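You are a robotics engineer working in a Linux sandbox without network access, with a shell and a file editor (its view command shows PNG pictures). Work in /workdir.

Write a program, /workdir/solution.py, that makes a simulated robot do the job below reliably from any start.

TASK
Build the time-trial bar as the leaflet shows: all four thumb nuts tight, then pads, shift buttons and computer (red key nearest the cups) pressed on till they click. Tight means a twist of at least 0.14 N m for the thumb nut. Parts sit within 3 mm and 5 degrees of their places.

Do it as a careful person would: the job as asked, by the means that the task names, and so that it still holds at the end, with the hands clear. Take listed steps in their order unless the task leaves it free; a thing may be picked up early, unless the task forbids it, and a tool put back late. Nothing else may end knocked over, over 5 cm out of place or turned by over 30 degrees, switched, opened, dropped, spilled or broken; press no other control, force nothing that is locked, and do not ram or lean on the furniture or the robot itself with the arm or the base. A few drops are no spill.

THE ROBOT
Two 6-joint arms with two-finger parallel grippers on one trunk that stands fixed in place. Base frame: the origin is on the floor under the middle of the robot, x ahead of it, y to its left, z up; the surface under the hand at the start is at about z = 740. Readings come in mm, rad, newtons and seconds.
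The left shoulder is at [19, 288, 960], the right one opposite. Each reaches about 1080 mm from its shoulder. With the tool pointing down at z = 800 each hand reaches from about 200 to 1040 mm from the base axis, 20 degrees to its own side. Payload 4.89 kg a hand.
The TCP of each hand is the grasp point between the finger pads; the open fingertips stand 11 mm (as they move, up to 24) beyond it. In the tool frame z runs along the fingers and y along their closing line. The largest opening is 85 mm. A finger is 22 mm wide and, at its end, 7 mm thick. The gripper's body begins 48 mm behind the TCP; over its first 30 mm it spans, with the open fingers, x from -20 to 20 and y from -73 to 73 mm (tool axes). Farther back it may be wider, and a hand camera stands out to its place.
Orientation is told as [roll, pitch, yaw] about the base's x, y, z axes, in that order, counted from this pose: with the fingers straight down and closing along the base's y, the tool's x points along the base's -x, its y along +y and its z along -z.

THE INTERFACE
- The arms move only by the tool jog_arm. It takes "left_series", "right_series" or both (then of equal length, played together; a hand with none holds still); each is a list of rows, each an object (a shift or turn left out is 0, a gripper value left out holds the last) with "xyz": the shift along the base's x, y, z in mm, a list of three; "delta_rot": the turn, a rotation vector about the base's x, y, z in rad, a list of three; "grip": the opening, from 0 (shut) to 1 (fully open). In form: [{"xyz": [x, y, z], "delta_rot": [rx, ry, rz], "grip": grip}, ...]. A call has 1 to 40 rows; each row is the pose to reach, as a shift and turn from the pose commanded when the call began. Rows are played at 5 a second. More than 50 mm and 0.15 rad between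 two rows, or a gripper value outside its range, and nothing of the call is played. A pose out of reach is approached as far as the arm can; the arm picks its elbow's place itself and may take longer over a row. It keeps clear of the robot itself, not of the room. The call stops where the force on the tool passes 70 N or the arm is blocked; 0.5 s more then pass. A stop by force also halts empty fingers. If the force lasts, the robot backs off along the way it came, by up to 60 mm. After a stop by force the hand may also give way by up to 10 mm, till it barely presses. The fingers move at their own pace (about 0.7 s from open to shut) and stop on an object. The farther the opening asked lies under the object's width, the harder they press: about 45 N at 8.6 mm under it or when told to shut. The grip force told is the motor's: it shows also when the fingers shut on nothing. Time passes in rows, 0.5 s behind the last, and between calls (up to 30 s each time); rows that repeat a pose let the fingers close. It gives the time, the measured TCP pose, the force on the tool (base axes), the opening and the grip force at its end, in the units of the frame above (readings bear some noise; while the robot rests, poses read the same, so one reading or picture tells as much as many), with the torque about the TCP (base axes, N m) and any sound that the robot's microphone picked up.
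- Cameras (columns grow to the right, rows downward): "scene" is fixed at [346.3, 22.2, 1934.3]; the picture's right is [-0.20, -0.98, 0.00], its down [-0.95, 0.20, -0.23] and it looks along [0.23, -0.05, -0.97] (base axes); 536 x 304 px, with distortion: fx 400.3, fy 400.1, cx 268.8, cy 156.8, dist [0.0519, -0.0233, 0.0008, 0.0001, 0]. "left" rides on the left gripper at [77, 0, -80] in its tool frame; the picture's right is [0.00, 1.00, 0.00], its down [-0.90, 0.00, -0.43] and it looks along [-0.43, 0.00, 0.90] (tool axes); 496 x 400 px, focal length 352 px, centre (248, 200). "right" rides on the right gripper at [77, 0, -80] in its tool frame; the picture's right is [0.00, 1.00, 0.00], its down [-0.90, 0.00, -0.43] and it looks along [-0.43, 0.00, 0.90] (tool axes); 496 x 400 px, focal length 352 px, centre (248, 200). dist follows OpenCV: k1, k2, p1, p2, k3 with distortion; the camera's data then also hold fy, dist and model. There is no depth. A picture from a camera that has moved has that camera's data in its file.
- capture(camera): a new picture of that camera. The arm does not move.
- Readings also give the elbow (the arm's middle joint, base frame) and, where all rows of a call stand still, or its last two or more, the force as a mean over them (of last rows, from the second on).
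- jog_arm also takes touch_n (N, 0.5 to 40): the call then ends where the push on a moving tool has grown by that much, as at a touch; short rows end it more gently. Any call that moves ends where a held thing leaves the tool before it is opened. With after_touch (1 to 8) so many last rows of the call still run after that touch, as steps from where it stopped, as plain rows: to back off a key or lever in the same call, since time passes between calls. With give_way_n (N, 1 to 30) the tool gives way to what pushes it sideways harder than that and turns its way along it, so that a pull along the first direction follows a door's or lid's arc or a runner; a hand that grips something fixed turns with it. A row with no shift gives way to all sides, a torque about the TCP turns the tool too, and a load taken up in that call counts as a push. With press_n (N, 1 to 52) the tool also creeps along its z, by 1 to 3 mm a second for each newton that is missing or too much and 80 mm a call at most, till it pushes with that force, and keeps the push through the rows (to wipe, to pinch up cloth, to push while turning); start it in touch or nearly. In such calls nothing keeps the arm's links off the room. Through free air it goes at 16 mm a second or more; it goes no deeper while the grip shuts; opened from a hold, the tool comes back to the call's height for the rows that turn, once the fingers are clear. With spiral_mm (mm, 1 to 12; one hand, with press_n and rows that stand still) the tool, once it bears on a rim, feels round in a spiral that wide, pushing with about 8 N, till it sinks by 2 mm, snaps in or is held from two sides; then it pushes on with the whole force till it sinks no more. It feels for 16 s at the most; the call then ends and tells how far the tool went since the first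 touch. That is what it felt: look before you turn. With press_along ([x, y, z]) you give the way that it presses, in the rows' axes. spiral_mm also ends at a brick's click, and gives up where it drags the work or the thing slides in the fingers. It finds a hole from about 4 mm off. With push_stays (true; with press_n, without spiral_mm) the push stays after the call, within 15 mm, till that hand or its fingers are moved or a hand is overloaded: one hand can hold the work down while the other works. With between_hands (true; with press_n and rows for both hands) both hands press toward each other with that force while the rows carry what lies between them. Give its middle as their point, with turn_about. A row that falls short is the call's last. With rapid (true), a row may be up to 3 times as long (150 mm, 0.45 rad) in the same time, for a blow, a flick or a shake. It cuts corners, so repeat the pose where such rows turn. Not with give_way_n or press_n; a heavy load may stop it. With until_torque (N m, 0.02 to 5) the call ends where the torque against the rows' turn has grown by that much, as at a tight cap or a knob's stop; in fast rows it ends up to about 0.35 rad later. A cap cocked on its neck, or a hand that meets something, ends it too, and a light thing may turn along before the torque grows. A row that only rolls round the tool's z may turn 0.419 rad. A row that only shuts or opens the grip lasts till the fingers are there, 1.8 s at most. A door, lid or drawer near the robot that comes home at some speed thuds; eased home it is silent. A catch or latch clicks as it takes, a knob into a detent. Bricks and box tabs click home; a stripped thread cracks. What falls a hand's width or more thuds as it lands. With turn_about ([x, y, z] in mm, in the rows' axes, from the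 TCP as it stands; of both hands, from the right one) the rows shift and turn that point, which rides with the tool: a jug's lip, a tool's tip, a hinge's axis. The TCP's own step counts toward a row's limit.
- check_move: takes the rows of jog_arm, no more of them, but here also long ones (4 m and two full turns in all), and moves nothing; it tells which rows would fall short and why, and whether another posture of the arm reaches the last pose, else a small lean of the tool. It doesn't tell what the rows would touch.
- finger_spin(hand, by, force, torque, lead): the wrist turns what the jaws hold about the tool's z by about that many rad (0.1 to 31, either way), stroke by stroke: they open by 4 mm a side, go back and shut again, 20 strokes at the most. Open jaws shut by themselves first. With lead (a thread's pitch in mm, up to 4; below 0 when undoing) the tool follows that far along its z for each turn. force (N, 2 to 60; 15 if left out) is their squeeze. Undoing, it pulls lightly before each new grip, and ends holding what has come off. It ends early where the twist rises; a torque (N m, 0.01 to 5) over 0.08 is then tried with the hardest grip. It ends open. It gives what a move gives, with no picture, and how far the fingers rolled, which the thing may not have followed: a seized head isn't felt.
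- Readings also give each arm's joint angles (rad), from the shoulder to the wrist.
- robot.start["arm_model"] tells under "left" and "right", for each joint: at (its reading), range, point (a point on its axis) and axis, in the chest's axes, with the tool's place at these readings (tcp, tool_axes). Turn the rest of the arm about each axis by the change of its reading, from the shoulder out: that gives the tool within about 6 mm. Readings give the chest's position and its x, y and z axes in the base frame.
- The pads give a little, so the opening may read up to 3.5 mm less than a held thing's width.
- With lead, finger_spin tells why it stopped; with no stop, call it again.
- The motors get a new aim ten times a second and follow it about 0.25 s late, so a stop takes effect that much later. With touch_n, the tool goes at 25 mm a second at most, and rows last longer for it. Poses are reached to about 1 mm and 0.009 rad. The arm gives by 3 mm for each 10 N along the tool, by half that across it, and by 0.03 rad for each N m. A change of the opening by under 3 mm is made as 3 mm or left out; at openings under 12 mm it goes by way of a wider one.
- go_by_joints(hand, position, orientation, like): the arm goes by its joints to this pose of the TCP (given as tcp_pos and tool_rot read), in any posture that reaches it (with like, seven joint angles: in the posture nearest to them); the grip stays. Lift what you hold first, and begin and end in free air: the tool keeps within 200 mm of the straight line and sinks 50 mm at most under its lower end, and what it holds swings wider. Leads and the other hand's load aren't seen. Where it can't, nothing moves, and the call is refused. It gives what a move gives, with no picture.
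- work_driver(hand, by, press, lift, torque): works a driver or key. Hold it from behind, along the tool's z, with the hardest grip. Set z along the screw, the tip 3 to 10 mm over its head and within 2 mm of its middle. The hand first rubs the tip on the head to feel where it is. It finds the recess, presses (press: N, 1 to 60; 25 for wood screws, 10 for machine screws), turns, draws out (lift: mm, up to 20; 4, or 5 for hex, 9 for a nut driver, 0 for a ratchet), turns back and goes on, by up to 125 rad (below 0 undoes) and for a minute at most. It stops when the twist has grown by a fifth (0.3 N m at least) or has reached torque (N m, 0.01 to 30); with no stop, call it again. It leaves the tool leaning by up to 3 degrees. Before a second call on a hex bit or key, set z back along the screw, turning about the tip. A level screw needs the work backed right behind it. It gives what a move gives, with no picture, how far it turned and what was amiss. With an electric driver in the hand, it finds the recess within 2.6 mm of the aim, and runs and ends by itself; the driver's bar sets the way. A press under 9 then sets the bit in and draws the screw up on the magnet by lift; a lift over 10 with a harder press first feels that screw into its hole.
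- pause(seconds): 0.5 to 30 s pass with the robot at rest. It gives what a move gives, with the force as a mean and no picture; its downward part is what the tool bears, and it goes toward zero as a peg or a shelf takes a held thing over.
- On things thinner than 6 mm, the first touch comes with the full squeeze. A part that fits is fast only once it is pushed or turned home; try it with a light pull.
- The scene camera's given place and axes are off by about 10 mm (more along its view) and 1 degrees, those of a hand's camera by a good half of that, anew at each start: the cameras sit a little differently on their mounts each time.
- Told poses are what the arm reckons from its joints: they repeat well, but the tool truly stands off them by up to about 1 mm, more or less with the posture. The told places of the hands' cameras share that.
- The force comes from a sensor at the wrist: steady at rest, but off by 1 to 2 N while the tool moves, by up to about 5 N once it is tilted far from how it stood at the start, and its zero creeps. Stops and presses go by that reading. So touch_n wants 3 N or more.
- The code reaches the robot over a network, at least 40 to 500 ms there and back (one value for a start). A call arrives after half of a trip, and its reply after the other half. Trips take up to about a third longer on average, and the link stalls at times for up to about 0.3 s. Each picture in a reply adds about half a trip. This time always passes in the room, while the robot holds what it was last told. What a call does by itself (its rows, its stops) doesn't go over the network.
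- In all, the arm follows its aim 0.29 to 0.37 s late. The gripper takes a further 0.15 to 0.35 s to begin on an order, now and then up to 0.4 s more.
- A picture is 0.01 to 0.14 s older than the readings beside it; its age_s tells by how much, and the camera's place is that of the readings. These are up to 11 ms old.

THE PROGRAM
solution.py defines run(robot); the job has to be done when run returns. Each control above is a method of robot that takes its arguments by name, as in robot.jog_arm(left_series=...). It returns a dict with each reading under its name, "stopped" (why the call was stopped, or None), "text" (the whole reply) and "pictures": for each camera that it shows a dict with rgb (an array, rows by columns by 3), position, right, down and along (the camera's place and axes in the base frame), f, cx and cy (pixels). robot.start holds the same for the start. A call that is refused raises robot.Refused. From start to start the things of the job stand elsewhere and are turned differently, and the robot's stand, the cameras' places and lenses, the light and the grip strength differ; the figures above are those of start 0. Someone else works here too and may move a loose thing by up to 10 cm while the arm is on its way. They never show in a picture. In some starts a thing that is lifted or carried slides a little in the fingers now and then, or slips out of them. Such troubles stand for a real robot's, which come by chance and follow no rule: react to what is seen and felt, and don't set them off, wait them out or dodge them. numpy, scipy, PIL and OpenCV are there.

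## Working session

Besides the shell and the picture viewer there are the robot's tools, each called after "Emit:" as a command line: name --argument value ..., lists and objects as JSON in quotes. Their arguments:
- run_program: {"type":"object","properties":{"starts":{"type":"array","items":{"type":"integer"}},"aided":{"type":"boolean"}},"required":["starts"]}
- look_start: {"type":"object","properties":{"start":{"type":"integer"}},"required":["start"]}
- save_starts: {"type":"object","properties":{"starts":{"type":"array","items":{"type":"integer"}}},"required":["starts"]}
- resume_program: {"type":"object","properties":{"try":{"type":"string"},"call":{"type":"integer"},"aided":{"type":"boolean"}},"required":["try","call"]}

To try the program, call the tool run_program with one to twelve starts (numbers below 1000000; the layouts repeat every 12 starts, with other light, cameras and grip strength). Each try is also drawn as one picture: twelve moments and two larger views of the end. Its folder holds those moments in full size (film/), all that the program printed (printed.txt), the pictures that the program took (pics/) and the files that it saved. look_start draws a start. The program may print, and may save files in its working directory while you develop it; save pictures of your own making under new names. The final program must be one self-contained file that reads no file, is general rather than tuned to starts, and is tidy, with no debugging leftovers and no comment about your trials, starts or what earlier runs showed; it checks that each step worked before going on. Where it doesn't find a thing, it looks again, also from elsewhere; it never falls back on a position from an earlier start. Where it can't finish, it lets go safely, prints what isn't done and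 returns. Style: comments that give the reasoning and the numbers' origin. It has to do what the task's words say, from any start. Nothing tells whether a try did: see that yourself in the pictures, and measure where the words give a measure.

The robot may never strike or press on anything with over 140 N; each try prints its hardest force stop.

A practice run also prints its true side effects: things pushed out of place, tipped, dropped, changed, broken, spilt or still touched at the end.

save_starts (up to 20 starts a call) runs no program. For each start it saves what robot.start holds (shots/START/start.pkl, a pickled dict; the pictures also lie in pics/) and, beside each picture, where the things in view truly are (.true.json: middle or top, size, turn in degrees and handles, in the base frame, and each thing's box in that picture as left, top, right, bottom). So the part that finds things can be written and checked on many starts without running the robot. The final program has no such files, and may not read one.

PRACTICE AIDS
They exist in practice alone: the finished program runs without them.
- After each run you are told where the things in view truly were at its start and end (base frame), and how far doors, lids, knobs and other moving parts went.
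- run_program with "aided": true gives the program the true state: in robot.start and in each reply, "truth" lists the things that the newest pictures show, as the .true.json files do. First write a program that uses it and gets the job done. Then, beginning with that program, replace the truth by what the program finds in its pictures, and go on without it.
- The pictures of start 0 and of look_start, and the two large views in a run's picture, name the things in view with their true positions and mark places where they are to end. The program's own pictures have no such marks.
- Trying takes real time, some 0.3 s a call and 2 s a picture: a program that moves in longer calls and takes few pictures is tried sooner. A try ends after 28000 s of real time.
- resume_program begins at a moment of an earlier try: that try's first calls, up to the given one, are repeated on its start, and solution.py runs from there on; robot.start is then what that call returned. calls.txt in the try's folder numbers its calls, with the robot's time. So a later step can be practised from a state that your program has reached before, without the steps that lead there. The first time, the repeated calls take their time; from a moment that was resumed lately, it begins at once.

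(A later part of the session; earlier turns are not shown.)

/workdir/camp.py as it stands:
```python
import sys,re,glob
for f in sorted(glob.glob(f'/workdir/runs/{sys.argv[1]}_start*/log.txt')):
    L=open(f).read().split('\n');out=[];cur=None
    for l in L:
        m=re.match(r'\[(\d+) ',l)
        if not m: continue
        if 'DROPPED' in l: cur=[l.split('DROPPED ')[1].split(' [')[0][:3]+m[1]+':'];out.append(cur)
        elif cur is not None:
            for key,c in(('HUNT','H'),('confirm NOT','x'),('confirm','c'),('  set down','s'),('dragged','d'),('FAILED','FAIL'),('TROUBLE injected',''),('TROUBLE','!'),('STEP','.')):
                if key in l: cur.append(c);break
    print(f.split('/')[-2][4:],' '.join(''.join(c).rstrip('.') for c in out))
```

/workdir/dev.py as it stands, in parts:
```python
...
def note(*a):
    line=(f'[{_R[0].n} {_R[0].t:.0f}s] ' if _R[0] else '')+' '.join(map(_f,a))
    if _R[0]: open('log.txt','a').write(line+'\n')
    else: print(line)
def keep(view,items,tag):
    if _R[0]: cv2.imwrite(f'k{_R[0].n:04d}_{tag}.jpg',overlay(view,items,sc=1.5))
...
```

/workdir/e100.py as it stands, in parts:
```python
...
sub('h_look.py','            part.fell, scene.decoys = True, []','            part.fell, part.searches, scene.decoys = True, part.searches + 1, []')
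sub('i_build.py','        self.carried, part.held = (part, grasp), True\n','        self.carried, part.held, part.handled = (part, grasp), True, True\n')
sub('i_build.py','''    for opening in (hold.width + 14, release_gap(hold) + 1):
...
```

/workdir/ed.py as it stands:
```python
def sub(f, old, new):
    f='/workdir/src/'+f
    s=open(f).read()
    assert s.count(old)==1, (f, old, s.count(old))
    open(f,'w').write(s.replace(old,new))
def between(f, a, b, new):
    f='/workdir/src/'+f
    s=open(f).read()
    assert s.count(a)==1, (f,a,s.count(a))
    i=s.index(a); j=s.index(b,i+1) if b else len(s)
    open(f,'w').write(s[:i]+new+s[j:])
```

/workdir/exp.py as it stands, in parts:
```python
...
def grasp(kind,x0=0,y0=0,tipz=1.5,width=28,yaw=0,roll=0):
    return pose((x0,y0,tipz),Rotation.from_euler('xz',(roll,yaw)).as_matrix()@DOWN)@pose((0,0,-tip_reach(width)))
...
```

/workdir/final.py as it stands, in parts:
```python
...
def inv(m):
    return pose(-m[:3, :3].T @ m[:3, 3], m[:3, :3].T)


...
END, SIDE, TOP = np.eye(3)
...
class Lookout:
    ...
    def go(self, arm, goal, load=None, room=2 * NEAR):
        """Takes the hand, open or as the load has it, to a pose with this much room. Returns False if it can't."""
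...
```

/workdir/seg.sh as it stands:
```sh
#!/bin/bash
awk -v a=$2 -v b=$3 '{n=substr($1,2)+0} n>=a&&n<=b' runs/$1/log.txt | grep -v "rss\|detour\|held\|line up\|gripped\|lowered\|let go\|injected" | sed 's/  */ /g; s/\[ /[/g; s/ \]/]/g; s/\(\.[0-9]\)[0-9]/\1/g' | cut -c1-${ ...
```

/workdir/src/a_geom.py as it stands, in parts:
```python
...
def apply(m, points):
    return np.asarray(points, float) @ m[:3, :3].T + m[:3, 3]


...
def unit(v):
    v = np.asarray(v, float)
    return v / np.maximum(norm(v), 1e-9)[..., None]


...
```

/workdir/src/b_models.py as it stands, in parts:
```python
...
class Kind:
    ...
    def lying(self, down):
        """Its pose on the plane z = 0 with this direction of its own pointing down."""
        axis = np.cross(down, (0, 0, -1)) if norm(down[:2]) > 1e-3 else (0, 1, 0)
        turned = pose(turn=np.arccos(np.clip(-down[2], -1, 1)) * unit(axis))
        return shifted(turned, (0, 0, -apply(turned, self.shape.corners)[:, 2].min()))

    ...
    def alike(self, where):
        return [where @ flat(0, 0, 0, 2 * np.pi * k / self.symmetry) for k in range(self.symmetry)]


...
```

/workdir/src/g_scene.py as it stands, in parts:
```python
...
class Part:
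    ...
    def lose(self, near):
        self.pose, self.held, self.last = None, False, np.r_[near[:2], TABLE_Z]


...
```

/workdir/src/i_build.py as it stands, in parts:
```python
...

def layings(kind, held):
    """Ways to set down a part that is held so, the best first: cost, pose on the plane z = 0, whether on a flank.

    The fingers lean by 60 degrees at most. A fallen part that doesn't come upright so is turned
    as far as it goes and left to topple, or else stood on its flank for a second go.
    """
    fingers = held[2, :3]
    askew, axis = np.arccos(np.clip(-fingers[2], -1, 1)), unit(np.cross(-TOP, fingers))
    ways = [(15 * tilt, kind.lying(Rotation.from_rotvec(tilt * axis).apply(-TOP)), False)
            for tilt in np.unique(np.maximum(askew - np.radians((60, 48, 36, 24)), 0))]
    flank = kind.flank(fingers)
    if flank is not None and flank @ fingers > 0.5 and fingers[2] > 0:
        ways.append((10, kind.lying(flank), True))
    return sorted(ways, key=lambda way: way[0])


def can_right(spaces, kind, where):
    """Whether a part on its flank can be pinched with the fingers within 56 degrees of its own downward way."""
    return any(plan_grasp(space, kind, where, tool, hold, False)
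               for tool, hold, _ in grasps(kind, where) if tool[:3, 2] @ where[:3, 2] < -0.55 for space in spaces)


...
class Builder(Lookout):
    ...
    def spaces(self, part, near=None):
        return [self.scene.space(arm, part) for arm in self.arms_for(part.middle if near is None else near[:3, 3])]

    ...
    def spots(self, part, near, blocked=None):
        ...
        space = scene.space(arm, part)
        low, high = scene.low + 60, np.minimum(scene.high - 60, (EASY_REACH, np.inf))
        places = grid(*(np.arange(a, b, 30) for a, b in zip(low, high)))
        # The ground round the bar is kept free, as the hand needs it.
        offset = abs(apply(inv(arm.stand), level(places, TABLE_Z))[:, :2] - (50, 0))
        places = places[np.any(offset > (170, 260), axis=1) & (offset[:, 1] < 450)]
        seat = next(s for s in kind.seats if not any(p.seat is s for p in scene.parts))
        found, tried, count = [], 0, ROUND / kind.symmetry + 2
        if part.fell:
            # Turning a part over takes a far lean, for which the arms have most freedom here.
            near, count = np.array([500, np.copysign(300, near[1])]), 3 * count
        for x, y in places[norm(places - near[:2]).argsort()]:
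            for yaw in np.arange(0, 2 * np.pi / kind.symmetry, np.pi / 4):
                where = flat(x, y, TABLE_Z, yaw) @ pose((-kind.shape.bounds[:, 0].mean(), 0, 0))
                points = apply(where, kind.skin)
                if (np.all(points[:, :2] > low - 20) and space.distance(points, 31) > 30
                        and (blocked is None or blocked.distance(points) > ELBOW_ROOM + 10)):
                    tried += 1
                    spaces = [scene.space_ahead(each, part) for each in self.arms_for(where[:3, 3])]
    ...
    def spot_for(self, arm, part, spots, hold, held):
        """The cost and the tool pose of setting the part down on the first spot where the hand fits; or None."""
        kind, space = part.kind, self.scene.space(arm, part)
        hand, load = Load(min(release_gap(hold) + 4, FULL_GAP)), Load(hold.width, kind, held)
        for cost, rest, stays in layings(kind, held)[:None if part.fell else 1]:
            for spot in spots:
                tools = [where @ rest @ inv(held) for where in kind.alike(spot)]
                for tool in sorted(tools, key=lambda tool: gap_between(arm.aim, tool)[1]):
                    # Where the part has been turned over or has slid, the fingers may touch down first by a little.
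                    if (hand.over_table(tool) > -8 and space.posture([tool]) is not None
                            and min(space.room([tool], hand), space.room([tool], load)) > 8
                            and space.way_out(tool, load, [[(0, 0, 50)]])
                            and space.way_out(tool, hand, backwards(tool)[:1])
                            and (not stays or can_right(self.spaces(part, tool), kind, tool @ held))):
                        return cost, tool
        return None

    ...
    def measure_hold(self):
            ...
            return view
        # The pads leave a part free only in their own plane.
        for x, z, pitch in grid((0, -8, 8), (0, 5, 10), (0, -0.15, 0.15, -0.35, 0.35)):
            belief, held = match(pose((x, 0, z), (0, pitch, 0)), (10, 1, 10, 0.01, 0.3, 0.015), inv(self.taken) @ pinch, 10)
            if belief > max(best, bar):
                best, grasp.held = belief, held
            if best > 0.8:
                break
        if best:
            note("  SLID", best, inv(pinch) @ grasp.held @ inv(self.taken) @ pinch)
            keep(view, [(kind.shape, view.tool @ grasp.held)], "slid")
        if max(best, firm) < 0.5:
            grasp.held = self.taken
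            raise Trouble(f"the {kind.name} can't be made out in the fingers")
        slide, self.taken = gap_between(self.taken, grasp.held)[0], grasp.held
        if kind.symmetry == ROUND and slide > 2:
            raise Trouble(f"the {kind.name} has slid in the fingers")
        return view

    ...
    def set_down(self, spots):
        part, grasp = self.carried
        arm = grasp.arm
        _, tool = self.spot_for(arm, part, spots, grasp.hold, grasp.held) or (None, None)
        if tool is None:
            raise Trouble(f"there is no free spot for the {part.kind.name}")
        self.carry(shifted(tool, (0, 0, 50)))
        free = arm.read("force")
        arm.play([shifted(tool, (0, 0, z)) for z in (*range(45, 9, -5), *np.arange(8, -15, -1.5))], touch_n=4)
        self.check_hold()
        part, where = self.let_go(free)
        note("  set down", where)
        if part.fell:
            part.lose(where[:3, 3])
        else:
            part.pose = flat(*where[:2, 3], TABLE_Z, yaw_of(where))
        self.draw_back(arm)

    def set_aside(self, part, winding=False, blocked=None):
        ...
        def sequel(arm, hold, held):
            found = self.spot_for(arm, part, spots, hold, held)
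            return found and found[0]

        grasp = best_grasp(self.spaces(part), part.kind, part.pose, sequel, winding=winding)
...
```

Emit:
run_program --starts '[108,109,110,111]'

```text
start 108: the program ran to its end; ended at 6800 s after 3033 calls; force stops 0; side effects: tt button1 on the floor; picture: runs/041_start108/film.png
truly, at the start (base frame, mm): tall red riser middle [627.0, 341.0, 750.0], turned 52.0 degrees; tall red riser middle [789.0, -478.0, 750.0], turned -94.0 degrees; short silver riser middle [861.0, 399.0, 745.0], turned 152.0 degrees; short silver riser middle [846.0, -351.0, 745.0], turned 50.0 degrees; blue bridge middle [798.0, -32.0, 746.0], turned -88.0 degrees; bar extension middle [720.0, 163.0, 782.0], turned 53.0 degrees; bar extension middle [692.0, -248.0, 782.0], turned -103.0 degrees; white arm cup middle [595.0, 485.0, 750.0], turned 14.0 degrees; white arm cup middle [626.0, -377.0, 750.0], turned -92.0 degrees; thumb nut middle [522.0, 166.0, 746.0], turned -84.0 degrees; thumb nut middle [582.0, -69.0, 746.0], turned 121.0 degrees; grey arm pad middle [752.0, 326.0, 750.0], turned -74.0 degrees; orange shift button middle [534.0, 19.0, 752.0], turned -177.0 degrees; thumb nut middle [544.0, -397.0, 746.0], turned -96.0 degrees; thumb nut middle [495.0, -53.0, 746.0], turned 158.0 degrees; grey arm pad middle [433.0, -249.0, 750.0], turned -122.0 degrees
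truly, at the end (base frame, mm): tall red riser middle [650.0, 19.0, 830.0], turned -90.0 degrees; tall red riser middle [650.0, -90.0, 830.0], turned -90.0 degrees; short silver riser middle [650.0, -90.0, 845.0], turned 89.0 degrees; short silver riser middle [650.0, 20.0, 845.0], turned -91.0 degrees; blue bridge middle [683.0, -35.0, 856.0], turned -90.0 degrees; bar extension middle [714.0, 19.0, 900.0], turned -90.0 degrees; bar extension middle [714.0, -90.0, 900.0], turned -90.0 degrees; white arm cup middle [651.0, -90.0, 880.0], turned 90.0 degrees; white arm cup middle [651.0, 20.0, 880.0], turned -90.0 degrees; grey arm pad middle [651.0, 20.0, 884.0], turned 90.0 degrees; orange shift button middle [822.0, 19.0, 949.0], turned -95.0 degrees; grey arm pad middle [651.0, -90.0, 884.0], turned 91.0 degrees; orange shift button middle [341.0, -992.0, 12.0], turned 141.0 degrees; bike computer middle [742.0, -35.0, 867.0], turned -90.0 degrees
red sil sil bri ext ext cup thu thu thu pad pad shi shi FAIL:shift button com

start 109: the program ran to its end; ended at 3879 s after 1588 calls; force stops 0; side effects: none; picture: runs/041_start109/film.png
truly, at the start (base frame, mm): tall red riser middle [868.0, 203.0, 750.0], turned 23.0 degrees; tall red riser middle [512.0, -399.0, 750.0], turned 0.0 degrees; short silver riser middle [640.0, 410.0, 745.0], turned 17.0 degrees; short silver riser middle [846.0, -598.0, 745.0], turned 1.0 degrees; blue bridge middle [798.0, -35.0, 746.0], turned -90.0 degrees; bar extension middle [649.0, 245.0, 782.0], turned -79.0 degrees; bar extension middle [545.0, -273.0, 782.0], turned -93.0 degrees; white arm cup middle [528.0, 375.0, 750.0], turned 33.0 degrees; white arm cup middle [668.0, -387.0,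 750.0], turned 120.0 degrees; thumb nut middle [501.0, 106.0, 746.0], turned 19.0 degrees; grey arm pad middle [810.0, 372.0, 750.0], turned -89.0 degrees; orange shift button middle [788.0, 80.0, 752.0], turned 34.0 degrees; thumb nut middle [568.0, 178.0, 746.0], turned -154.0 degrees; thumb nut middle [567.0, -95.0, 746.0], turned 108.0 degrees; grey arm pad middle [388.0, -80.0, 750.0], turned -123.0 degrees; orange shift button middle [454.0, -206.0, 752.0], turned -155.0 degrees
truly, at the end (base frame, mm): tall red riser middle [650.0, -90.0, 830.0], turned -90.0 degrees; short silver riser middle [650.0, -90.0, 845.0], turned -90.0 degrees; blue bridge middle [683.0, -35.0, 856.0], turned -90.0 degrees; bar extension middle [713.0, 19.0, 900.0], turned -90.0 degrees; bar extension middle [714.0, -91.0, 900.0], turned -90.0 degrees; white arm cup middle [650.0, 20.0, 880.0], turned 90.0 degrees; white arm cup middle [650.0, -91.0, 880.0], turned 90.0 degrees; grey arm pad middle [650.0, 20.0, 884.0], turned -90.0 degrees; orange shift button middle [822.0, 19.0, 949.0], turned -19.0 degrees; grey arm pad middle [650.0, -91.0, 884.0], turned -90.0 degrees; orange shift button middle [822.0, -91.0, 949.0], turned -39.0 degrees; bike computer middle [742.0, -35.0, 867.0], turned -90.0 degrees
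red sil bri ext ext cup thu thu thu pad shi shi com

start 110: the program ran to its end; ended at 5466 s after 2595 calls; force stops 2, the hardest at 75 N; side effects: tt nut11 on the floor; picture: runs/041_start110/film.png
truly, at the start (base frame, mm): tall red riser middle [448.0, 157.0, 750.0], turned 12.0 degrees; tall red riser middle [444.0, -339.0, 750.0], turned -16.0 degrees; short silver riser middle [439.0, 488.0, 745.0], turned -131.0 degrees; short silver riser middle [660.0, -368.0, 745.0], turned 127.0 degrees; blue bridge middle [673.0, 21.0, 746.0], turned 4.0 degrees; bar extension middle [620.0, 354.0, 782.0], turned -92.0 degrees; bar extension middle [603.0, -131.0, 782.0], turned 109.0 degrees; white arm cup middle [340.0, 283.0, 750.0], turned -22.0 degrees; white arm cup middle [385.0, -175.0, 750.0], turned -36.0 degrees; thumb nut middle [477.0, 61.0, 746.0], turned -137.0 degrees; thumb nut middle [642.0, 147.0, 746.0], turned -175.0 degrees; grey arm pad middle [702.0, 459.0, 750.0], turned 155.0 degrees; orange shift button middle [535.0, 468.0, 752.0], turned -170.0 degrees; thumb nut middle [486.0, -45.0, 746.0], turned 114.0 degrees; thumb nut middle [486.0, -223.0, 746.0], turned -35.0 degrees; grey arm pad middle [652.0, -252.0, 750.0], turned -127.0 degrees
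truly, at the end (base frame, mm): blue bridge middle [583.0, 65.0, 856.0], turned -90.0 degrees; bar extension middle [614.0, 120.0, 900.0], turned -90.0 degrees; bar extension middle [613.0, 11.0, 900.0], turned -90.0 degrees; white arm cup middle [550.0, 120.0, 880.0], turned -90.0 degrees; white arm cup middle [550.0, 10.0, 880.0], turned -90.0 degrees; thumb nut middle [528.0, 120.0, 880.0], turned -84.0 degrees; grey arm pad middle [550.0, 10.0, 884.0], turned -90.0 degrees; orange shift button middle [722.0, 11.0, 949.0], turned 63.0 degrees; grey arm pad middle [597.0, 84.0, 885.0], turned -100.0 degrees; orange shift button middle [722.0, 120.0, 949.0], turned -41.0 degrees; bike computer middle [787.0, -102.0, 764.0], turned 3.0 degrees
red sil bri ext cup cup thu thu thu thu FAIL:thumb nut FAIL:thumb nut pad pad FAIL:pad shi shi com FAIL:computer

start 111: the program ran to its end; ended at 4802 s after 2057 calls; force stops 0; side effects: none; picture: runs/041_start111/film.png
truly, at the start (base frame, mm): tall red riser middle [886.0, 309.0, 750.0], turned -126.0 degrees; tall red riser middle [395.0, -535.0, 750.0], turned 70.0 degrees; short silver riser middle [594.0, 431.0, 745.0], turned -147.0 degrees; short silver riser middle [759.0, -563.0, 745.0], turned -169.0 degrees; blue bridge middle [730.0, -92.0, 746.0], turned -89.0 degrees; bar extension middle [596.0, 79.0, 782.0], turned -95.0 degrees; bar extension middle [675.0, -283.0, 782.0], turned -132.0 degrees; white arm cup middle [359.0, 100.0, 750.0], turned -106.0 degrees; white arm cup middle [454.0, -265.0, 750.0], turned 1.0 degrees; thumb nut middle [516.0, 318.0, 746.0], turned 130.0 degrees; thumb nut middle [781.0, 138.0, 746.0], turned -98.0 degrees; grey arm pad middle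 [573.0, 215.0, 750.0], turned 148.0 degrees; orange shift button middle [658.0, 15.0, 752.0], turned 24.0 degrees; thumb nut middle [503.0, -93.0, 746.0], turned 141.0 degrees; thumb nut middle [450.0, -378.0, 746.0], turned 109.0 degrees; grey arm pad middle [544.0, -485.0, 750.0], turned 112.0 degrees
truly, at the end (base frame, mm): tall red riser middle [600.0, -141.0, 830.0], turned -90.0 degrees; short silver riser middle [600.0, -140.0, 845.0], turned 90.0 degrees; blue bridge middle [633.0, -85.0, 856.0], turned -90.0 degrees; bar extension middle [664.0, -31.0, 900.0], turned -90.0 degrees; bar extension middle [663.0, -139.0, 900.0], turned -89.0 degrees; white arm cup middle [600.0, -30.0, 880.0], turned -90.0 degrees; white arm cup middle [600.0, -141.0, 880.0], turned -90.0 degrees; grey arm pad middle [600.0, -30.0, 884.0], turned 90.0 degrees; orange shift button middle [772.0, -31.0, 949.0], turned 116.0 degrees; grey arm pad middle [600.0, -141.0, 884.0], turned 90.0 degrees; orange shift button middle [772.0, -137.0, 949.0], turned -179.0 degrees; bike computer middle [692.0, -85.0, 867.0], turned -90.0 degrees
ext red sil sil bri ext cup cup thu thu thu pad pad shi shi com
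```

```bash
cd /workdir && python3 camp.py 041 && grep -n "TROUBLE\|FAILED\|DROPPED" runs/041_start110/log.txt | grep -v injected | cut -c1-190 | head -70
```

```text
start108 red123:Hc..! sil253:Hc.s sil333:HcHxcsHc bri475:HcsHc.s ext606:HcsHc.s ext726:Hc cup817:Hc thu882:Hc thu947:Hc..s thu1065:Hc pad1205:Hcd pad1256:HcsHcsHcsHcsHcsHcsHcsHcsHcsHcsHc.sHcHcsHc shi1854:Hc shi1889:HxdHcHxsHcsHc.Hx!Hx!!!!!!!!!!!!!!FAIL com2518:HcsHcsHcsHcsHcsHcsHcsHcsHcsHcsHcsHcsHc
start109 red156:Hcss sil283:Hc bri345:Hc ext420:Hc ext458:HcsHc.ss cup624:Hc thu712:Hc thu775:Hc thu812:Hcd!s.s.s pad1056:Hc shi1122:Hc shi1224:HcsHc.sHc com1466:HcddsHc
start110 red118:Hc.! sil226:Hc.s bri337:Hc.s ext416:HcsHc.s cup560:Hc cup620:Hc thu683:Hc thu747:Hs thu885:Hcs.s thu991:HcdHH!HH!H!!!!!!!!!FAIL.!!!!!!!!!!!!!!!FAIL pad1495:HcdHc pad1638:HcddsHcsHcsHcsHcsHcsHc!s!FAIL.s!s!!s!s shi2128:Hc shi2229:HcsHcsHcsHc.sHcsHc com2504:Hc!!!!!!!!!!!!!!FAIL
start111 ext118:Hxxc red251:Hc sil314:Hc.s sil400:Hcs bri498:HcsHcsHc.sHcs.s ext752:Hcs cup840:Hc cup903:Hcds thu1037:Hc thu1074:Hc.s thu1160:Hc.s pad1282:Hc pad1319:HcsHcsHc.sHcsHc shi1578:HcHxsHc.HcsHc shi1900:HcsHc com2001:Hc
30:[118 165s]   DROPPED red riser [  0.07  54.83 210.26] [179.73  -0.07 179.97]
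55:[186 262s]   TROUBLE the right hand met something on its way in [ 487.92 -259.4   853.24] [-179.82   -0.04  -89.95] 84.80 [-0.9  0.5  0.3]
73:[226 324s]   DROPPED silver riser [-30.55 155.33 179.92] [-179.95    0.11  169.26]
112:[337 511s]   DROPPED bridge [ 57.2   -4.81 210.13] [ 179.88    0.23 -165.61]
139:[416 690s]   DROPPED extension [ 38.76  88.4  186.78] [-179.98   -0.07  179.51]
187:[560 969s]   DROPPED cup [-112.92  137.9   187.03] [ 165.5    -0.14 -134.19]
208:[620 1073s]   DROPPED cup [-50.6  -61.61 195.84] [-165.85   -0.28 -166.65]
229:[683 1165s]   DROPPED thumb nut [-22.26  54.85 194.08] [-179.98   -0.07  179.92]
254:[747 1412s]   DROPPED thumb nut [-22.42 -55.12 209.8 ] [ 179.93   -0.04 -179.88]
270:[885 1632s]   DROPPED thumb nut [-21.93 -54.64 210.18] [-179.9     0.02  179.89]
305:[991 1962s]   DROPPED thumb nut [ 22.09  54.67 209.84] [ 179.91   -0.18 -179.91]
324:[1218 2330s]   TROUBLE no thumb nut is to be found [484.2  243.3  839.78] [179.87  24.92 134.97] 84.80 [-0.1  0.3  0.4]
331:[1392 2594s]   TROUBLE no thumb nut is to be found [483.88 242.82 839.9 ] [179.82  24.99 134.9 ] 84.80 [-0.1  1.1  1. ]
335:[1480 2730s]   TROUBLE no thumb nut is to be found [484.1  243.21 840.04] [179.8   25.12 135.16] 84.80 [-0.2  0.7  0.5]
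336:[1482 2738s]   TROUBLE no thumb nut is to be found [483.7  243.31 980.24] [179.89  24.98 135.19] 84.80 [-0.6  0.5  0.2]
337:[1482 2738s]   TROUBLE no thumb nut is to be found [483.7  243.31 980.24] [179.89  24.98 135.19] 84.80 [-0.6  0.5  0.2]
338:[1482 2738s]   TROUBLE no thumb nut is to be found [483.7  243.31 980.24] [179.89  24.98 135.19] 84.80 [-0.6  0.5  0.2]
339:[1482 2738s]   TROUBLE no thumb nut is to be found [483.7  243.31 980.24] [179.89  24.98 135.19] 84.80 [-0.6  0.5  0.2]
340:[1482 2738s]   TROUBLE no thumb nut is to be found [483.7  243.31 980.24] [179.89  24.98 135.19] 84.80 [-0.6  0.5  0.2]
341:[1482 2738s]   TROUBLE no thumb nut is to be found [483.7  243.31 980.24] [179.89  24.98 135.19] 84.80 [-0.6  0.5  0.2]
342:[1482 2738s]   TROUBLE no thumb nut is to be found [483.7  243.31 980.24] [179.89  24.98 135.19] 84.80 [-0.6  0.5  0.2]
343:[1482 2738s]   TROUBLE no thumb nut is to be found [483.7  243.31 980.24] [179.89  24.98 135.19] 84.80 [-0.6  0.5  0.2]
344:[1482 2738s] FAILED the thumb nut could not be mounted
347:[1482 2738s]   TROUBLE no thumb nut is to be found [483.7  243.31 980.24] [179.89  24.98 135.19] 84.80 [-0.6  0.5  0.2]
348:[1482 2738s]   TROUBLE no thumb nut is to be found [483.7  243.31 980.24] [179.89  24.98 135.19] 84.80 [-0.6  0.5  0.2]
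349:[1482 2738s]   TROUBLE no thumb nut is to be found [483.7  243.31 980.24] [179.89  24.98 135.19] 84.80 [-0.6  0.5  0.2]
350:[1482 2738s]   TROUBLE no thumb nut is to be found [483.7  243.31 980.24] [179.89  24.98 135.19] 84.80 [-0.6  0.5  0.2]
351:[1482 2738s]   TROUBLE no thumb nut is to be found [483.7  243.31 980.24] [179.89  24.98 135.19] 84.80 [-0.6  0.5  0.2]
352:[1482 2738s]   TROUBLE no thumb nut is to be found [483.7  243.31 980.24] [179.89  24.98 135.19] 84.80 [-0.6  0.5  0.2]
353:[1482 2738s]   TROUBLE no thumb nut is to be found [483.7  243.31 980.24] [179.89  24.98 135.19] 84.80 [-0.6  0.5  0.2]
354:[1482 2738s]   TROUBLE no thumb nut is to be found [483.7  243.31 980.24] [179.89  24.98 135.19] 84.80 [-0.6  0.5  0.2]
355:[1482 2738s]   TROUBLE no thumb nut is to be found [483.7  243.31 980.24] [179.89  24.98 135.19] 84.80 [-0.6  0.5  0.2]
356:[1482 2738s]   TROUBLE no thumb nut is to be found [483.7  243.31 980.24] [179.89  24.98 135.19] 84.80 [-0.6  0.5  0.2]
357:[1482 2738s]   TROUBLE no thumb nut is to be found [483.7  243.31 980.24] [179.89  24.98 135.19] 84.80 [-0.6  0.5  0.2]
358:[1482 2738s]   TROUBLE no thumb nut is to be found [483.7  243.31 980.24] [179.89  24.98 135.19] 84.80 [-0.6  0.5  0.2]
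359:[1482 2738s]   TROUBLE no thumb nut is to be found [483.7  243.31 980.24] [179.89  24.98 135.19] 84.80 [-0.6  0.5  0.2]
360:[1482 2738s]   TROUBLE no thumb nut is to be found [483.7  243.31 980.24] [179.89  24.98 135.19] 84.80 [-0.6  0.5  0.2]
361:[1482 2738s]   TROUBLE no thumb nut is to be found [483.7  243.31 980.24] [179.89  24.98 135.19] 84.80 [-0.6  0.5  0.2]
362:[1482 2738s] FAILED the thumb nut could not be mounted
370:[1495 2761s]   DROPPED pad [ 13.84  86.27 201.57] [-179.88   -0.19 -174.13]
398:[1638 3139s]   DROPPED pad [ -0.33  54.6  210.37] [-179.9    -0.15  179.78]
512:[1943 3887s]   TROUBLE the left arm was stopped: it fell short [551.95 121.49 937.37] [ 178.91    0.23 -179.83] 54.00 [ 2.6 10.7 14.2]
523:[1968 3923s]   TROUBLE the left arm was stopped: it fell short [551.87 121.29 937.6 ] [ 178.68    0.17 -179.71] 54.00 [ 5.5 10.8 15.6]
524:[1968 3923s] FAILED the pad could not be mounted
539:[1999 3966s]   TROUBLE the left arm was stopped: it fell short [552.08   3.18 924.95] [-179.08   -0.8   179.48] 54.00 [-0.3 -4.5  5.3]
552:[2032 4018s]   TROUBLE the right arm was stopped: it fell short [549.96  -5.28 918.23] [-177.54   -0.17 -179.89] 54.00 [  3.1 -30.   33.2]
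553:[2036 4023s]   TROUBLE the right arm was stopped: it fell short [549.96  -4.68 918.73] [-177.48   -0.11 -179.71] 54.00 [-0.1  2.1 -3.2]
566:[2067 4067s]   TROUBLE the right arm was stopped: it fell short [554.59   5.96 923.1 ] [-178.97    0.11 -180.  ] 54.00 [-0.7  1.6 -4.2]
599:[2128 4158s]   DROPPED shift button [ 69.11 244.8  217.65] [-179.99   -0.07 -175.27]
614:[2229 4329s]   DROPPED shift button [-29.22  -5.91 213.27] [-179.9    11.94  179.91]
727:[2504 4925s]   DROPPED computer [ 200.45 -142.91  269.66] [-179.71    0.06  103.97]
740:[2526 5011s]   TROUBLE no hand can get at the computer [ 788.21 -138.48  871.86] [-179.82    0.04  -90.16] 85.00 [ 0.5  2.1 -3.1]
750:[2531 5046s]   TROUBLE no hand can get at the computer [ 788.28 -138.29  870.95] [-179.83    0.04  -90.16] 85.00 [ 1.2  1.2 -3.6]
760:[2536 5080s]   TROUBLE no hand can get at the computer [ 789.28 -138.08  871.16] [179.91  -0.03 -89.83] 85.00 [-0.2  1.6 -2.7]
770:[2541 5115s]   TROUBLE no hand can get at the computer [ 788.63 -138.26  871.48] [179.92  -0.01 -89.85] 85.00 [ 0.8  1.  -2.9]
780:[2546 5149s]   TROUBLE no hand can get at the computer [ 788.94 -137.89  871.16] [-179.84   -0.03  -89.84] 85.00 [ 1.1  1.2 -3.3]
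790:[2551 5184s]   TROUBLE no hand can get at the computer [ 788.44 -138.08  871.27] [-179.85   -0.03  -89.85] 85.00 [ 1.3  0.9 -2.7]
800:[2556 5218s]   TROUBLE no hand can get at the computer [ 788.85 -138.81  871.34] [-179.84   -0.05  -89.84] 85.00 [ 1.   1.5 -3.5]
810:[2561 5252s]   TROUBLE no hand can get at the computer [ 788.82 -138.73  871.5 ] [-180.      0.44  -90.36] 85.00 [ 1.3  0.9 -3. ]
820:[2566 5287s]   TROUBLE no hand can get at the computer [ 788.13 -138.33  871.01] [-179.92   -0.06  -89.84] 85.00 [ 0.3  1.5 -3.7]
830:[2571 5321s]   TROUBLE no hand can get at the computer [ 788.53 -138.19  871.66] [-179.91   -0.03  -89.82] 85.00 [ 0.6  1.1 -3. ]
840:[2576 5356s]   TROUBLE no hand can get at the computer [ 788.43 -138.02  871.13] [-179.92   -0.05  -89.84] 85.00 [ 0.7  1.1 -3. ]
850:[2581 5390s]   TROUBLE no hand can get at the computer [ 788.8  -138.22  871.23] [-179.94   -0.05  -89.84] 85.00 [ 0.8  1.4 -3.2]
860:[2586 5425s]   TROUBLE no hand can get at the computer [ 788.34 -138.93  872.09] [-179.97    0.44  -90.33] 85.00 [ 0.6  1.6 -3.1]
870:[2591 5459s]   TROUBLE no hand can get at the computer [ 788.97 -138.64  871.41] [-179.96   -0.07  -89.83] 85.00 [-0.2  1.1 -3.9]
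871:[2591 5459s] FAILED the computer could not be mounted
```

```bash
cd /workdir && for s in 108 109 111; do echo == $s; grep "TROUBLE" runs/041_start$s/log.txt | grep -v injected | cut -c1-170 | head -12; done
```

```text
== 108
[228 406s]   TROUBLE the fingers didn't shut on the silver riser [854.65 384.51 835.88] [-180.     11.92 -117.6 ] 42.00 [-0.1  0.3 -0.8]
[2405 5661s]   TROUBLE no shift button is to be found [735.11  75.22 935.86] [179.98   0.19   0.02] 85.00 [-0.7  1.3  0.8]
[2501 5866s]   TROUBLE no shift button is to be found [735.19  75.77 935.99] [179.93  -0.15   0.02] 85.00 [-0.8  1.1  1.3]
[2503 5873s]   TROUBLE no shift button is to be found [734.69  74.87 980.09] [179.89  -0.11  -0.02] 85.00 [-0.9  1.1  1. ]
[2503 5873s]   TROUBLE no shift button is to be found [734.69  74.87 980.09] [179.89  -0.11  -0.02] 85.00 [-0.9  1.1  1. ]
[2503 5873s]   TROUBLE no shift button is to be found [734.69  74.87 980.09] [179.89  -0.11  -0.02] 85.00 [-0.9  1.1  1. ]
[2503 5873s]   TROUBLE no shift button is to be found [734.69  74.87 980.09] [179.89  -0.11  -0.02] 85.00 [-0.9  1.1  1. ]
[2503 5873s]   TROUBLE no shift button is to be found [734.69  74.87 980.09] [179.89  -0.11  -0.02] 85.00 [-0.9  1.1  1. ]
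[2503 5873s]   TROUBLE no shift button is to be found [734.69  74.87 980.09] [179.89  -0.11  -0.02] 85.00 [-0.9  1.1  1. ]
[2503 5873s]   TROUBLE no shift button is to be found [734.69  74.87 980.09] [179.89  -0.11  -0.02] 85.00 [-0.9  1.1  1. ]
[2503 5873s]   TROUBLE no shift button is to be found [734.69  74.87 980.09] [179.89  -0.11  -0.02] 85.00 [-0.9  1.1  1. ]
[2503 5873s]   TROUBLE no shift button is to be found [734.69  74.87 980.09] [179.89  -0.11  -0.02] 85.00 [-0.9  1.1  1. ]
== 109
[866 1936s]   TROUBLE the thumb nut has slid in the fingers [625.46 -90.02 934.41] [-179.98    3.96 -179.77] 20.10 [0.  0.9 0.3]
== 111
```

```bash
cd /workdir && ./seg.sh 041_start108 1256 1480 150 | grep -v "inspect\|fallen\|HUNT" | head -24; ./seg.sh 041_start108 2518 2700 150 | grep -v "inspect\|fallen\|HUNT" | head -18;  ./seg.sh 041_start108 1889 2130 150 | grep -v "inspect\|HUNT" | head -30
```

```text
[1256 3198s] DROPPED pad [-151.3 -133.4 210.0] [-179.9 0.2 157.1]
[1277 3231s] confirm pad 1.1 [467.7 -205.2 760.6] [179.9 -0.1 -14.5]
[1277 3231s] set aside pad [678.0 248.3 760.7] [-179.9 0.0 -170.9] 24 True
[1283 3272s] take pad left hold[-25.0, 0.0, 12.0] tilt 35.8 room 7.1 1
[1295 3297s] set down [502.9 290.1 783.4] [19.1 -89.7 -19.2]
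[1317 3330s] confirm pad 1.1 [481.7 290.6 784.0] [127.8 89.8 127.5]
[1317 3330s] set aside pad [481.7 290.6 784.0] [127.8 89.8 127.5] 24 True
[1320 3336s] take pad left hold[0.0, 0.0, 15.0] tilt 35.9 room 7.1 1
[1332 3360s] set down [502.5 290.2 741.9] [-0.0 0.1 45.2]
[1354 3397s] confirm pad 1.1 [502.9 290.2 760.6] [-179.9 0.0 -134.5]
[1354 3397s] set aside pad [502.9 290.2 760.6] [-179.9 0.0 -134.5] 24 True
[1357 3435s] take pad left hold[0.0, 0.0, 15.0] tilt 35.9 room 7.5 1
[1369 3460s] set down [502.7 290.7 784.2] [-144.1 -89.8 144.0]
[1391 3492s] confirm pad 1.1 [481.8 290.4 784.] [-41.5 89.9 -41.5]
[1391 3492s] set aside pad [481.8 290.4 784.] [-41.5 89.9 -41.5] 24 True
[1394 3498s] take pad left hold[0.0, 0.0, 15.0] tilt 35.9 room 7.1 1
[1406 3522s] set down [502.7 290.0 745.7] [-0.0 5.6 44.8]
[1428 3558s] confirm pad 1.1 [504.5 291.0 761.1] [-179.8 0.0 -134.8]
[1428 3558s] set aside pad [504.5 291.0 761.1] [-179.8 0.0 -134.8] 24 True
[1431 3596s] take pad left hold[0.0, 0.0, 15.0] tilt 35.9 room 7.5 1
[1443 3621s] set down [502.7 290.3 783.9] [145.5 -89.8 -145.4]
[1465 3655s] confirm pad 1.1 [481.8 290.1 784.5] [-78.3 89.9 -78.3]
[1465 3655s] set aside pad [481.8 290.1 784.5] [-78.3 89.9 -78.3] 24 True
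[1468 3661s] take pad left hold[0.0, 0.0, 15.0] tilt 36.0 room 7.1 1
[2518 5903s] DROPPED computer [83.4 -249.1 210.2] [179.9 0.0 -173.9]
[2539 5932s] confirm computer 1.0 [738.8 -394.4 758.3] [179.9 -0.0 11.0]
[2539 5932s] set aside computer [738.8 -394.4 758.3] [179.9 -0.0 11.0] 48 True
[2542 5941s] take computer right hold[0.0, 0.0, 11.0] tilt 36.0 room 7.5 1
[2554 5968s] set down [502.7 -309.7 775.9] [-15.5 -89.7 105.4]
[2576 5996s] confirm computer 0.9 [504.3 -328.0 774.2] [-158.9 89.9 -69.0]
[2576 5996s] set aside computer [504.3 -328.0 774.2] [-158.9 89.9 -69.0] 48 True
[2582 6011s] take computer right hold[0.0, 0.0, 11.0] tilt 35.9 room 7.4 1
[2594 6035s] set down [502.4 -310.0 746.6] [0.0 0.1 90.0]
[2616 6064s] confirm computer 0.9 [499.7 -309.7 757.9] [-179.8 -0.0 -90.8]
[2616 6064s] set aside computer [499.7 -309.7 757.9] [-179.8 -0.0 -90.8] 48 True
[2619 6078s] take computer right hold[0.0, 0.0, 11.0] tilt 36.0 room 7.5 1
[2631 6100s] set down [502.9 -310.3 775.5] [-180. 89.9 -90.2]
[2653 6129s] confirm computer 1.0 [502.0 -291.1 774.4] [94.5 89.9 5.0]
[2653 6129s] set aside computer [502.0 -291.1 774.4] [94.5 89.9 5.0] 48 True
[2659 6143s] take computer right hold[0.0, 0.0, 11.0] tilt 35.9 room 7.4 1
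[2671 6172s] set down [502.5 -309.8 746.2] [-0. -0.0 89.8]
[2693 6201s] confirm computer 0.9 [502.3 -309.3 758.5] [-179.8 0.0 -90.2]
[1889 4537s] DROPPED shift button [86.3 -378.8 240.0] [-179.8 11.9 151.9]
[1902 4558s] fallen shift button 0.7 [758.3 -596.0 761.2] [180. 0.0 107.5]
[1908 4588s] confirm NOT shift button 0.5 [758.3 -596.0 750.2]
[1908 4588s] fallen shift button 0.0 [757.9 -597.0 760.0] [-179.9 -0. -159.9]
[1975 4717s] fallen shift button 0.0 [759.5 -596.7 759.8] [-179.9 0.0 163.3]
[1997 4782s] fallen shift button 0 None
[1997 4782s] set aside shift button [731.9 -186.5 751.7] [3.7 89.9 18.3] 9 False
[1997 4782s] drag shift button [731.9 -186.5 751.7] [3.7 89.9 18.3] right [745.2 -181.9 790.4] [180. 0. -90.] [-12.5 21.6 0.] True
[2010 4829s] dragged [0.3 -0.5 4.9] [0.3 0.2 0.0] [1.9 -0.9 6.5] None
[2013 4835s] set aside shift button [719.5 -164.4 751.5] [2.4 89.9 16.5] 9 True
[2089 4957s] fallen shift button 0.8 [729. -170.3 751.6] [-15.0 89.9 3.7]
[2097 4998s] confirm shift button 0.9 [728.5 -170.5 751.4] [1.1 89.9 19.6]
[2109 5014s] fallen shift button 0 None
[2109 5014s] fallen shift button 0 None
```

```bash
cd /workdir && ./seg.sh 041_start110 683 1130 150 | grep -v "inspect\|HUNT" | head -60; ./seg.sh 041_start110 1638 1945 150 | grep  "take\|set down\|confirm\|TROUBLE" | head -24; ./seg.sh 041_start110 2504 2527 150
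```

```text
[683 1165s] DROPPED thumb nut [-22.2 54.8 194.0] [-179.9 -0.0 179.9]
[698 1185s] fallen thumb nut 1.1 [419.3 162.5 739.7] [-0. 0. -3.8]
[704 1193s] confirm thumb nut 1.0 [418.8 162.0 740.1] [-0.0 0.0 -64.1]
[707 1197s] take thumb nut left hold[0, 0, 7] tilt 0.0 room 7.5 1
[724 1290s] spin 18.6 164.8 None 
[725 1355s] spin 34.3 163.1 None 
[726 1381s] spin 36.5 163.1 the twist at the wrist rose to the torque asked for 
[729 1384s] seated 1.0 [-0.4 -1.3 -1.7] [0.6 -0.1 -0.0]
[729 1384s] STEP thumb nut [-22. -55. 134.]
[737 1396s] take thumb nut right hold[0, 0, 7] tilt 0.0 room 7.5 1
[746 1411s] INJECT thumb nut 11 15
[747 1412s] DROPPED thumb nut [-22.4 -55.1 209.8] [179.9 -0.0 -179.8]
[762 1432s] fallen thumb nut 0 None
[762 1432s] fallen thumb nut 0 None
[829 1511s] fallen thumb nut 0.0 [728.9 -780.8 749.8] [-177.5 89.9 5.6]
[851 1572s] fallen thumb nut 0 None
[851 1572s] set aside thumb nut [487.6 -44.6 740.4] [-0. -0. 5.3] 3 True
[856 1586s] take thumb nut right hold[0, 0, 7] tilt 23.9 room 4.3 1
[868 1606s] set down [408.1 -39.8 739.2] [0.1 -0.0 0.2]
[875 1616s] take thumb nut right hold[0, 0, 7] tilt 0.0 room 7.5 1
[884 1630s] INJECT thumb nut 6 12
[885 1632s] DROPPED thumb nut [-21.9 -54.6 210.1] [-179.9 0.0 179.8]
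[900 1652s] fallen thumb nut 1.0 [471.5 3.8 739.6] [-0. -0.0 97.9]
[906 1660s] confirm thumb nut 1.0 [471.5 4.0 739.6] [0.0 0.0 -176.5]
[906 1660s] set aside thumb nut [471.5 4.0 739.6] [0.0 0.0 -176.5] 9 True
[909 1667s] take thumb nut right hold[0, 0, 7] tilt 23.9 room 4.5 1
[921 1691s] set down [468.1 349.8 739.4] [-0.1 0.1 -149.8]
[929 1706s] take thumb nut left hold[0, 0, 7] tilt 0.0 room 7.5 1
[947 1802s] spin 18.8 164.7 None 
[948 1866s] spin 34.5 162.2 None 
[949 1892s] spin 36.7 162.1 the twist at the wrist rose to the torque asked for 
[952 1895s] seated 1.0 [-1.0 -1.2 -1.8] [0.7 -0.5 -0.0]
[952 1895s] STEP thumb nut [22. 55. 134.]
[954 1897s] set aside thumb nut [477.7 61.2 739.3] [0. 0.0 6.7] 3 True
[960 1909s] take thumb nut right hold[0, 0, 7] tilt 23.9 room 4.2 1
[972 1930s] set down [407.6 80.6 739.4] [0.1 -0. 0.0]
[981 1946s] take thumb nut left hold[0, 0, 7] tilt 0.0 room 7.5 1
[990 1960s] INJECT thumb nut 7 13
[991 1962s] DROPPED thumb nut [22.0 54.6 209.8] [179.9 -0.1 -179.9]
[1006 1982s] fallen thumb nut 1.0 [509.0 104.6 873.8] [-1.3 0.4 109.2]
[1012 2003s] confirm thumb nut 1.1 [508.7 104.5 874.2] [1.3 0.4 -64.9]
[1012 2003s] set aside thumb nut [508.7 104.5 874.2] [1.3 0.4 -64.9] 9 False
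[1012 2003s] set aside thumb nut [508.7 104.5 874.2] [1.3 0.4 -64.9] 9 False
[1012 2003s] drag thumb nut [508.7 104.5 874.2] [1.3 0.4 -64.9] left [508.7 104.5 913.4] [180. 0. 180.] [-25. 0. 0.] True
[1023 2040s] dragged [0.1 0.0 9.4] [0.1 0. 0.1] [0.4 0. -0.1] None
[1045 2068s] fallen thumb nut 0 None
[1045 2068s] fallen thumb nut 0 None
[1110 2145s] fallen thumb nut 0.0 [728.5 -781.5 749.8] [-178.6 89.9 5.5]

[1661 3215s] confirm pad 1.0 [655.3 113.6 761.5] [-179.8 0.0 -130.6]
[1702 3378s] take pad left hold[-25.0, 0.0, 12.0] tilt 35.8 room 4.0 1
[1714 3408s] set down [497.7 350.2 784.1] [-31.1 89.7 13.6]
[1736 3466s] confirm pad 0.9 [512.7 365.2 784.3] [25.0 89.9 -110.0]
[1742 3492s] take pad left hold[0.0, 0.0, 15.0] tilt 36.0 room 7.1 1
[1754 3516s] set down [497.1 350.0 741.5] [0. 0.0 -179.8]
[1776 3545s] confirm pad 1.1 [497.9 350.3 761.0] [179.8 -0.0 -179.7]
[1779 3560s] take pad left hold[0.0, 0.0, 15.0] tilt 35.9 room 7.5 1
[1791 3583s] set down [467.4 349.8 784.9] [0. 90. 44.9]
[1813 3614s] confirm pad 0.9 [482.2 364.4 784.3] [126.0 89.8 -9.1]
[1819 3640s] take pad left hold[0.0, 0.0, 15.0] tilt 36.0 room 7.1 1
[1831 3665s] set down [497.4 350.3 742.5] [0.0 0.1 -179.8]
[1853 3693s] confirm pad 1.1 [498.5 350.0 761.5] [-179.9 0.0 179.9]
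[1856 3708s] take pad left hold[0.0, 0.0, 15.0] tilt 35.9 room 7.5 1
[1868 3731s] set down [467.0 349.7 784.3] [-151.2 89.8 -106.2]
[1890 3793s] confirm pad 1.1 [467.7 350.0 783.9] [0.0 89.9 45.3]
[1893 3806s] take pad left hold[0.0, 0.0, 15.0] tilt 35.9 room 7.1 1
[1905 3827s] set down [497.8 380.2 741.6] [0. 0.0 45.0]
[1927 3864s] confirm pad 0.9 [497.5 380.1 739.9] [-0.2 -0.0 44.6]
[1930 3869s] take pad left hold[0.0, 0.0, 15.0] tilt 0.1 room 7.5 1
[1943 3887s] TROUBLE the left arm was stopped: it fell short [551.9 121.4 937.3] [178.9 0.2 -179.8] 54.0 [2.6 10.7 14.2]
[2504 4925s] DROPPED computer [200.4 -142.9 269.6] [-179.7 0.0 103.9]
[2504 4925s] HUNT computer
[2517 4943s] fallen computer 0.9 [782.1 -101.4 768.3] [-129.1 -0.2 -86.8]
[2523 4980s] confirm computer 1.0 [781.7 -101.7 769.6] [-128.7 -0.0 -86.9]
[2523 4980s] set aside pad [975.7 393.6 766.8] [-60.7 -9.8 -95.8] 24 False
[2523 4980s] set aside pad [975.7 393.6 766.8] [-60.7 -9.8 -95.8] 24 False
[2523 4980s] drag pad [975.7 393.6 766.8] [-60.7 -9.8 -95.8] None
[2523 4980s] drag pad [975.7 393.6 766.8] [-60.7 -9.8 -95.8] None
[2523 4980s] set aside computer [781.7 -101.7 769.6] [-128.7 -0.0 -86.9] 48 False
[2523 4980s] set aside computer [781.7 -101.7 769.6] [-128.7 -0.0 -86.9] 48 False
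[2523 4980s] drag computer [781.7 -101.7 769.6] [-128.7 -0.0 -86.9] None
[2523 4980s] drag computer [781.7 -101.7 769.6] [-128.7 -0.0 -86.9] None
[2526 5011s] inspect computer 1.0 [-0.1 0.3 0.0] [-0.0 -0.0 -0.0]
[2526 5011s] TROUBLE no hand can get at the computer [788.2 -138.4 871.8] [-179.8 0.0 -90.1] 85.0 [0.5 2.1 -3.1]
```

```bash
cd /workdir && cat > e101.py <<'EOF'
from ed import *
between('i_build.py','def layings(kind, held):','def can_right(','''class Laying(NamedTuple):
    """A way to set a part down."""
    cost: float
    rest: np.ndarray        # its pose on the plane z = 0
    on_flank: bool


def layings(kind, held):
    """The ways to set down a part that is held so, the best first.

    The fingers lean by 60 degrees at most. A fallen part that doesn't come upright so is turned
    as far as it goes and left to topple, or else stood on its flank for a second go.
    """
    fingers = held[2, :3]
    askew, axis = np.arccos(np.clip(-fingers[2], -1, 1)), unit(np.cross(-TOP, fingers))
    ways = [Laying(15 * tilt, kind.lying(Rotation.from_rotvec(tilt * axis).apply(-TOP)), False)
            for tilt in np.unique(np.maximum(askew - np.radians((60, 48, 36, 24)), 0))]
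    flank = kind.flank(fingers)
    if flank is not None and flank @ fingers > 0.5 and fingers[2] > 0:
        ways.append(Laying(10, kind.lying(flank), True))
    return sorted(ways, key=lambda way: way.cost)


''')
sub('i_build.py','"""The cost and the tool pose of setting the part down on the first spot where the hand fits; or None."""','"""The laying and the tool pose that set the part down on the first spot where the hand fits; or None."""')
sub('i_build.py','for cost, rest, stays in layings(kind, held)','for laying in layings(kind, held)')
sub('i_build.py','tools = [where @ rest @ inv(held) for where in kind.alike(spot)]','tools = [where @ laying.rest @ inv(held) for where in kind.alike(spot)]')
sub('i_build.py','''and (not stays or can_right(self.spaces(part, tool), kind, tool @ held))):
                        return cost, tool''','''and (not laying.on_flank or can_right(self.spaces(part, tool), kind, tool @ held))):
                        return laying, tool''')
sub('i_build.py','        _, tool = self.spot_for(','        laying, tool = self.spot_for(')
sub('i_build.py','return found and found[0]\n','return found and found[0].cost\n')
sub('i_build.py','''        if part.fell:
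            part.lose(where[:3, 3])
''','''        if laying.on_flank:
            # Pictures of a flat part on its edge hardly tell its top from its underside, so that is kept in mind.
            part.pose = tool @ grasp.held
        elif part.fell:
            part.lose(where[:3, 3])
''')
# notes only: keep the stripped text free of leftovers
sub('i_build.py','''        if best:
            note("  SLID", best, inv(pinch) @ grasp.held @ inv(self.taken) @ pinch)
            keep(view, [(kind.shape, view.tool @ grasp.held)], "slid")
''','''        if best: note("  SLID", best, inv(pinch) @ grasp.held @ inv(self.taken) @ pinch)
''')
EOF
python3 e101.py && python3 make.py && awk 'length>120{print FILENAME":"FNR": "$0}' src/*.py | grep -v "note(\|keep("
```

```text
unused confirm {'views'}
never used run
never used __post_init__
2476 lines; longest 133 ; >120: 24
src/b_models.py:89:     return Shape("white", [[(x, y, z) for x, z in profile for y in (-LEAFLET_WIDTH / 2, LEAFLET_WIDTH / 2)]], spacing=12.0)
src/c_vision.py:117:                 tint = ramp(value, low - 0.12, low) * ramp(value, high + 0.12, high) * ramp(saturation * value, 0.25, 0.15)
src/c_vision.py:154:         self.tolerance = np.maximum(1.3, shape.tolerance * view.focal / norm(apply(where, self.points) - view.camera[:3, 3]))
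src/c_vision.py:181:         return miss, np.c_[by_point, np.cross(apply(inv(about), self.points), by_point)], -np.c_[by_q, np.cross(q, by_q)]
src/e_find.py:30:     return np.array(bottom + upright), {"white": np.array([(0.57 * z, y - side * (t + 10), z) for z in (10, 40) for t in along]),
src/e_find.py:105:                 score *= self.along([self.tints(2 * step * round(z / step / 2), colour) for z in points[:, 2]], points, yaw)
src/e_find.py:114:         return [(float(best[cell]), flat(*(self.low + CELL * np.array(cell)), TABLE_Z, best_yaw[cell])) for cell in peaks]
src/f_plan.py:243:     sideways = [[(0, 0, 5), length * heading(a), (0, 0, 30)] for length in (15, 30, 50, 80, 120) for a in range(0, 360, 30)]
src/f_plan.py:253:         for y, pitch in itertools.product((axis, -axis), np.radians((0, 12, -12, 24, -24, 36, -36, 48, -48, 58, -58, 65))):
src/g_scene.py:61:         return [(STAND, arm.stand)] + [(p.kind.shape, arm.stand @ p.seat) for p in self.parts if p.seat is not None and p is not but]
src/g_scene.py:171:         things, solid = Obstacles(known), self.built(views[-1].arm) + self.leaflets + (self.clutter if part.handled else [])
src/g_scene.py:182:             belief *= 1 + 0.5 * np.average(shape.is_mark[index], weights=shape.lengths[index] * (outline | shape.is_mark[index]))
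src/h_look.py:38:         when = "never" if load.holds or abs(load.gap - arm.gap) < 1.5 else "first" if space.ease(arm.aim, load) > WIDE else "last"
src/h_look.py:201:                     scene.clutter = [each for each in scene.clutter if not overlaps(found.kind.shape, found.pose, [each])]
src/i_build.py:49:     options = [(3 * (rank + space.arm.balks_near(tool)) + 4 * pitch + 0.3 * abs(wrap(yaw_of(tool) - np.pi)) + (not hold.seats),
src/i_build.py:141:             way_in = (space.clear(tool, shifted(tool, by), hand, 3) and space.plus(kind.shape, where).room([start], hand) > 1
src/i_build.py:171:         space = self.scene.space_with(arm, [(k, s) for k in KINDS[:KINDS.index(kind) + 1] for s in k.seats if s is not seat])
src/i_build.py:197:         return best_grasp([self.scene.space_with(arm, filled) for arm in self.arms_for(part.middle)], part.kind, part.pose) is None
src/i_build.py:333:             belief, held = match(pose((x, 0, z), (0, pitch, 0)), (10, 1, 10, 0.01, 0.3, 0.015), inv(self.taken) @ pinch, 10)
src/i_build.py:419:         gaps = {other: part.distance(apply(other.pose, other.kind.skin)) for other in self.scene.loose() if other is not part}
src/i_build.py:420:         return (any(self.set_aside(other, blocked=part) for other in sorted(gaps, key=gaps.get) if gaps[other] < ELBOW_ROOM)
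src/i_build.py:433:             stand = fit(STAND, arm.stand, [view], others, freedom=(1, 1, 0.5, 0.002, 0.002, 0.003), reaches=(4, 2, 1.5))[0]
src/i_build.py:437:             if not close(planned, grasp.held, 3, 0.06) and self.seat_turn(arm, kind, seat, grasp.hold, grasp.held) is None:
src/i_build.py:529:             belief, fitted = examine(kind.shape, where, views[-1:], self.scene.built(arm, part), (2, 2, 2, 0.02, 0.02, 0.03))
src/i_build.py:598:         if any(self.shut_in(other, [(kind, seat)]) and self.work_free(other) for other in scene.loose() if other is not part):
```

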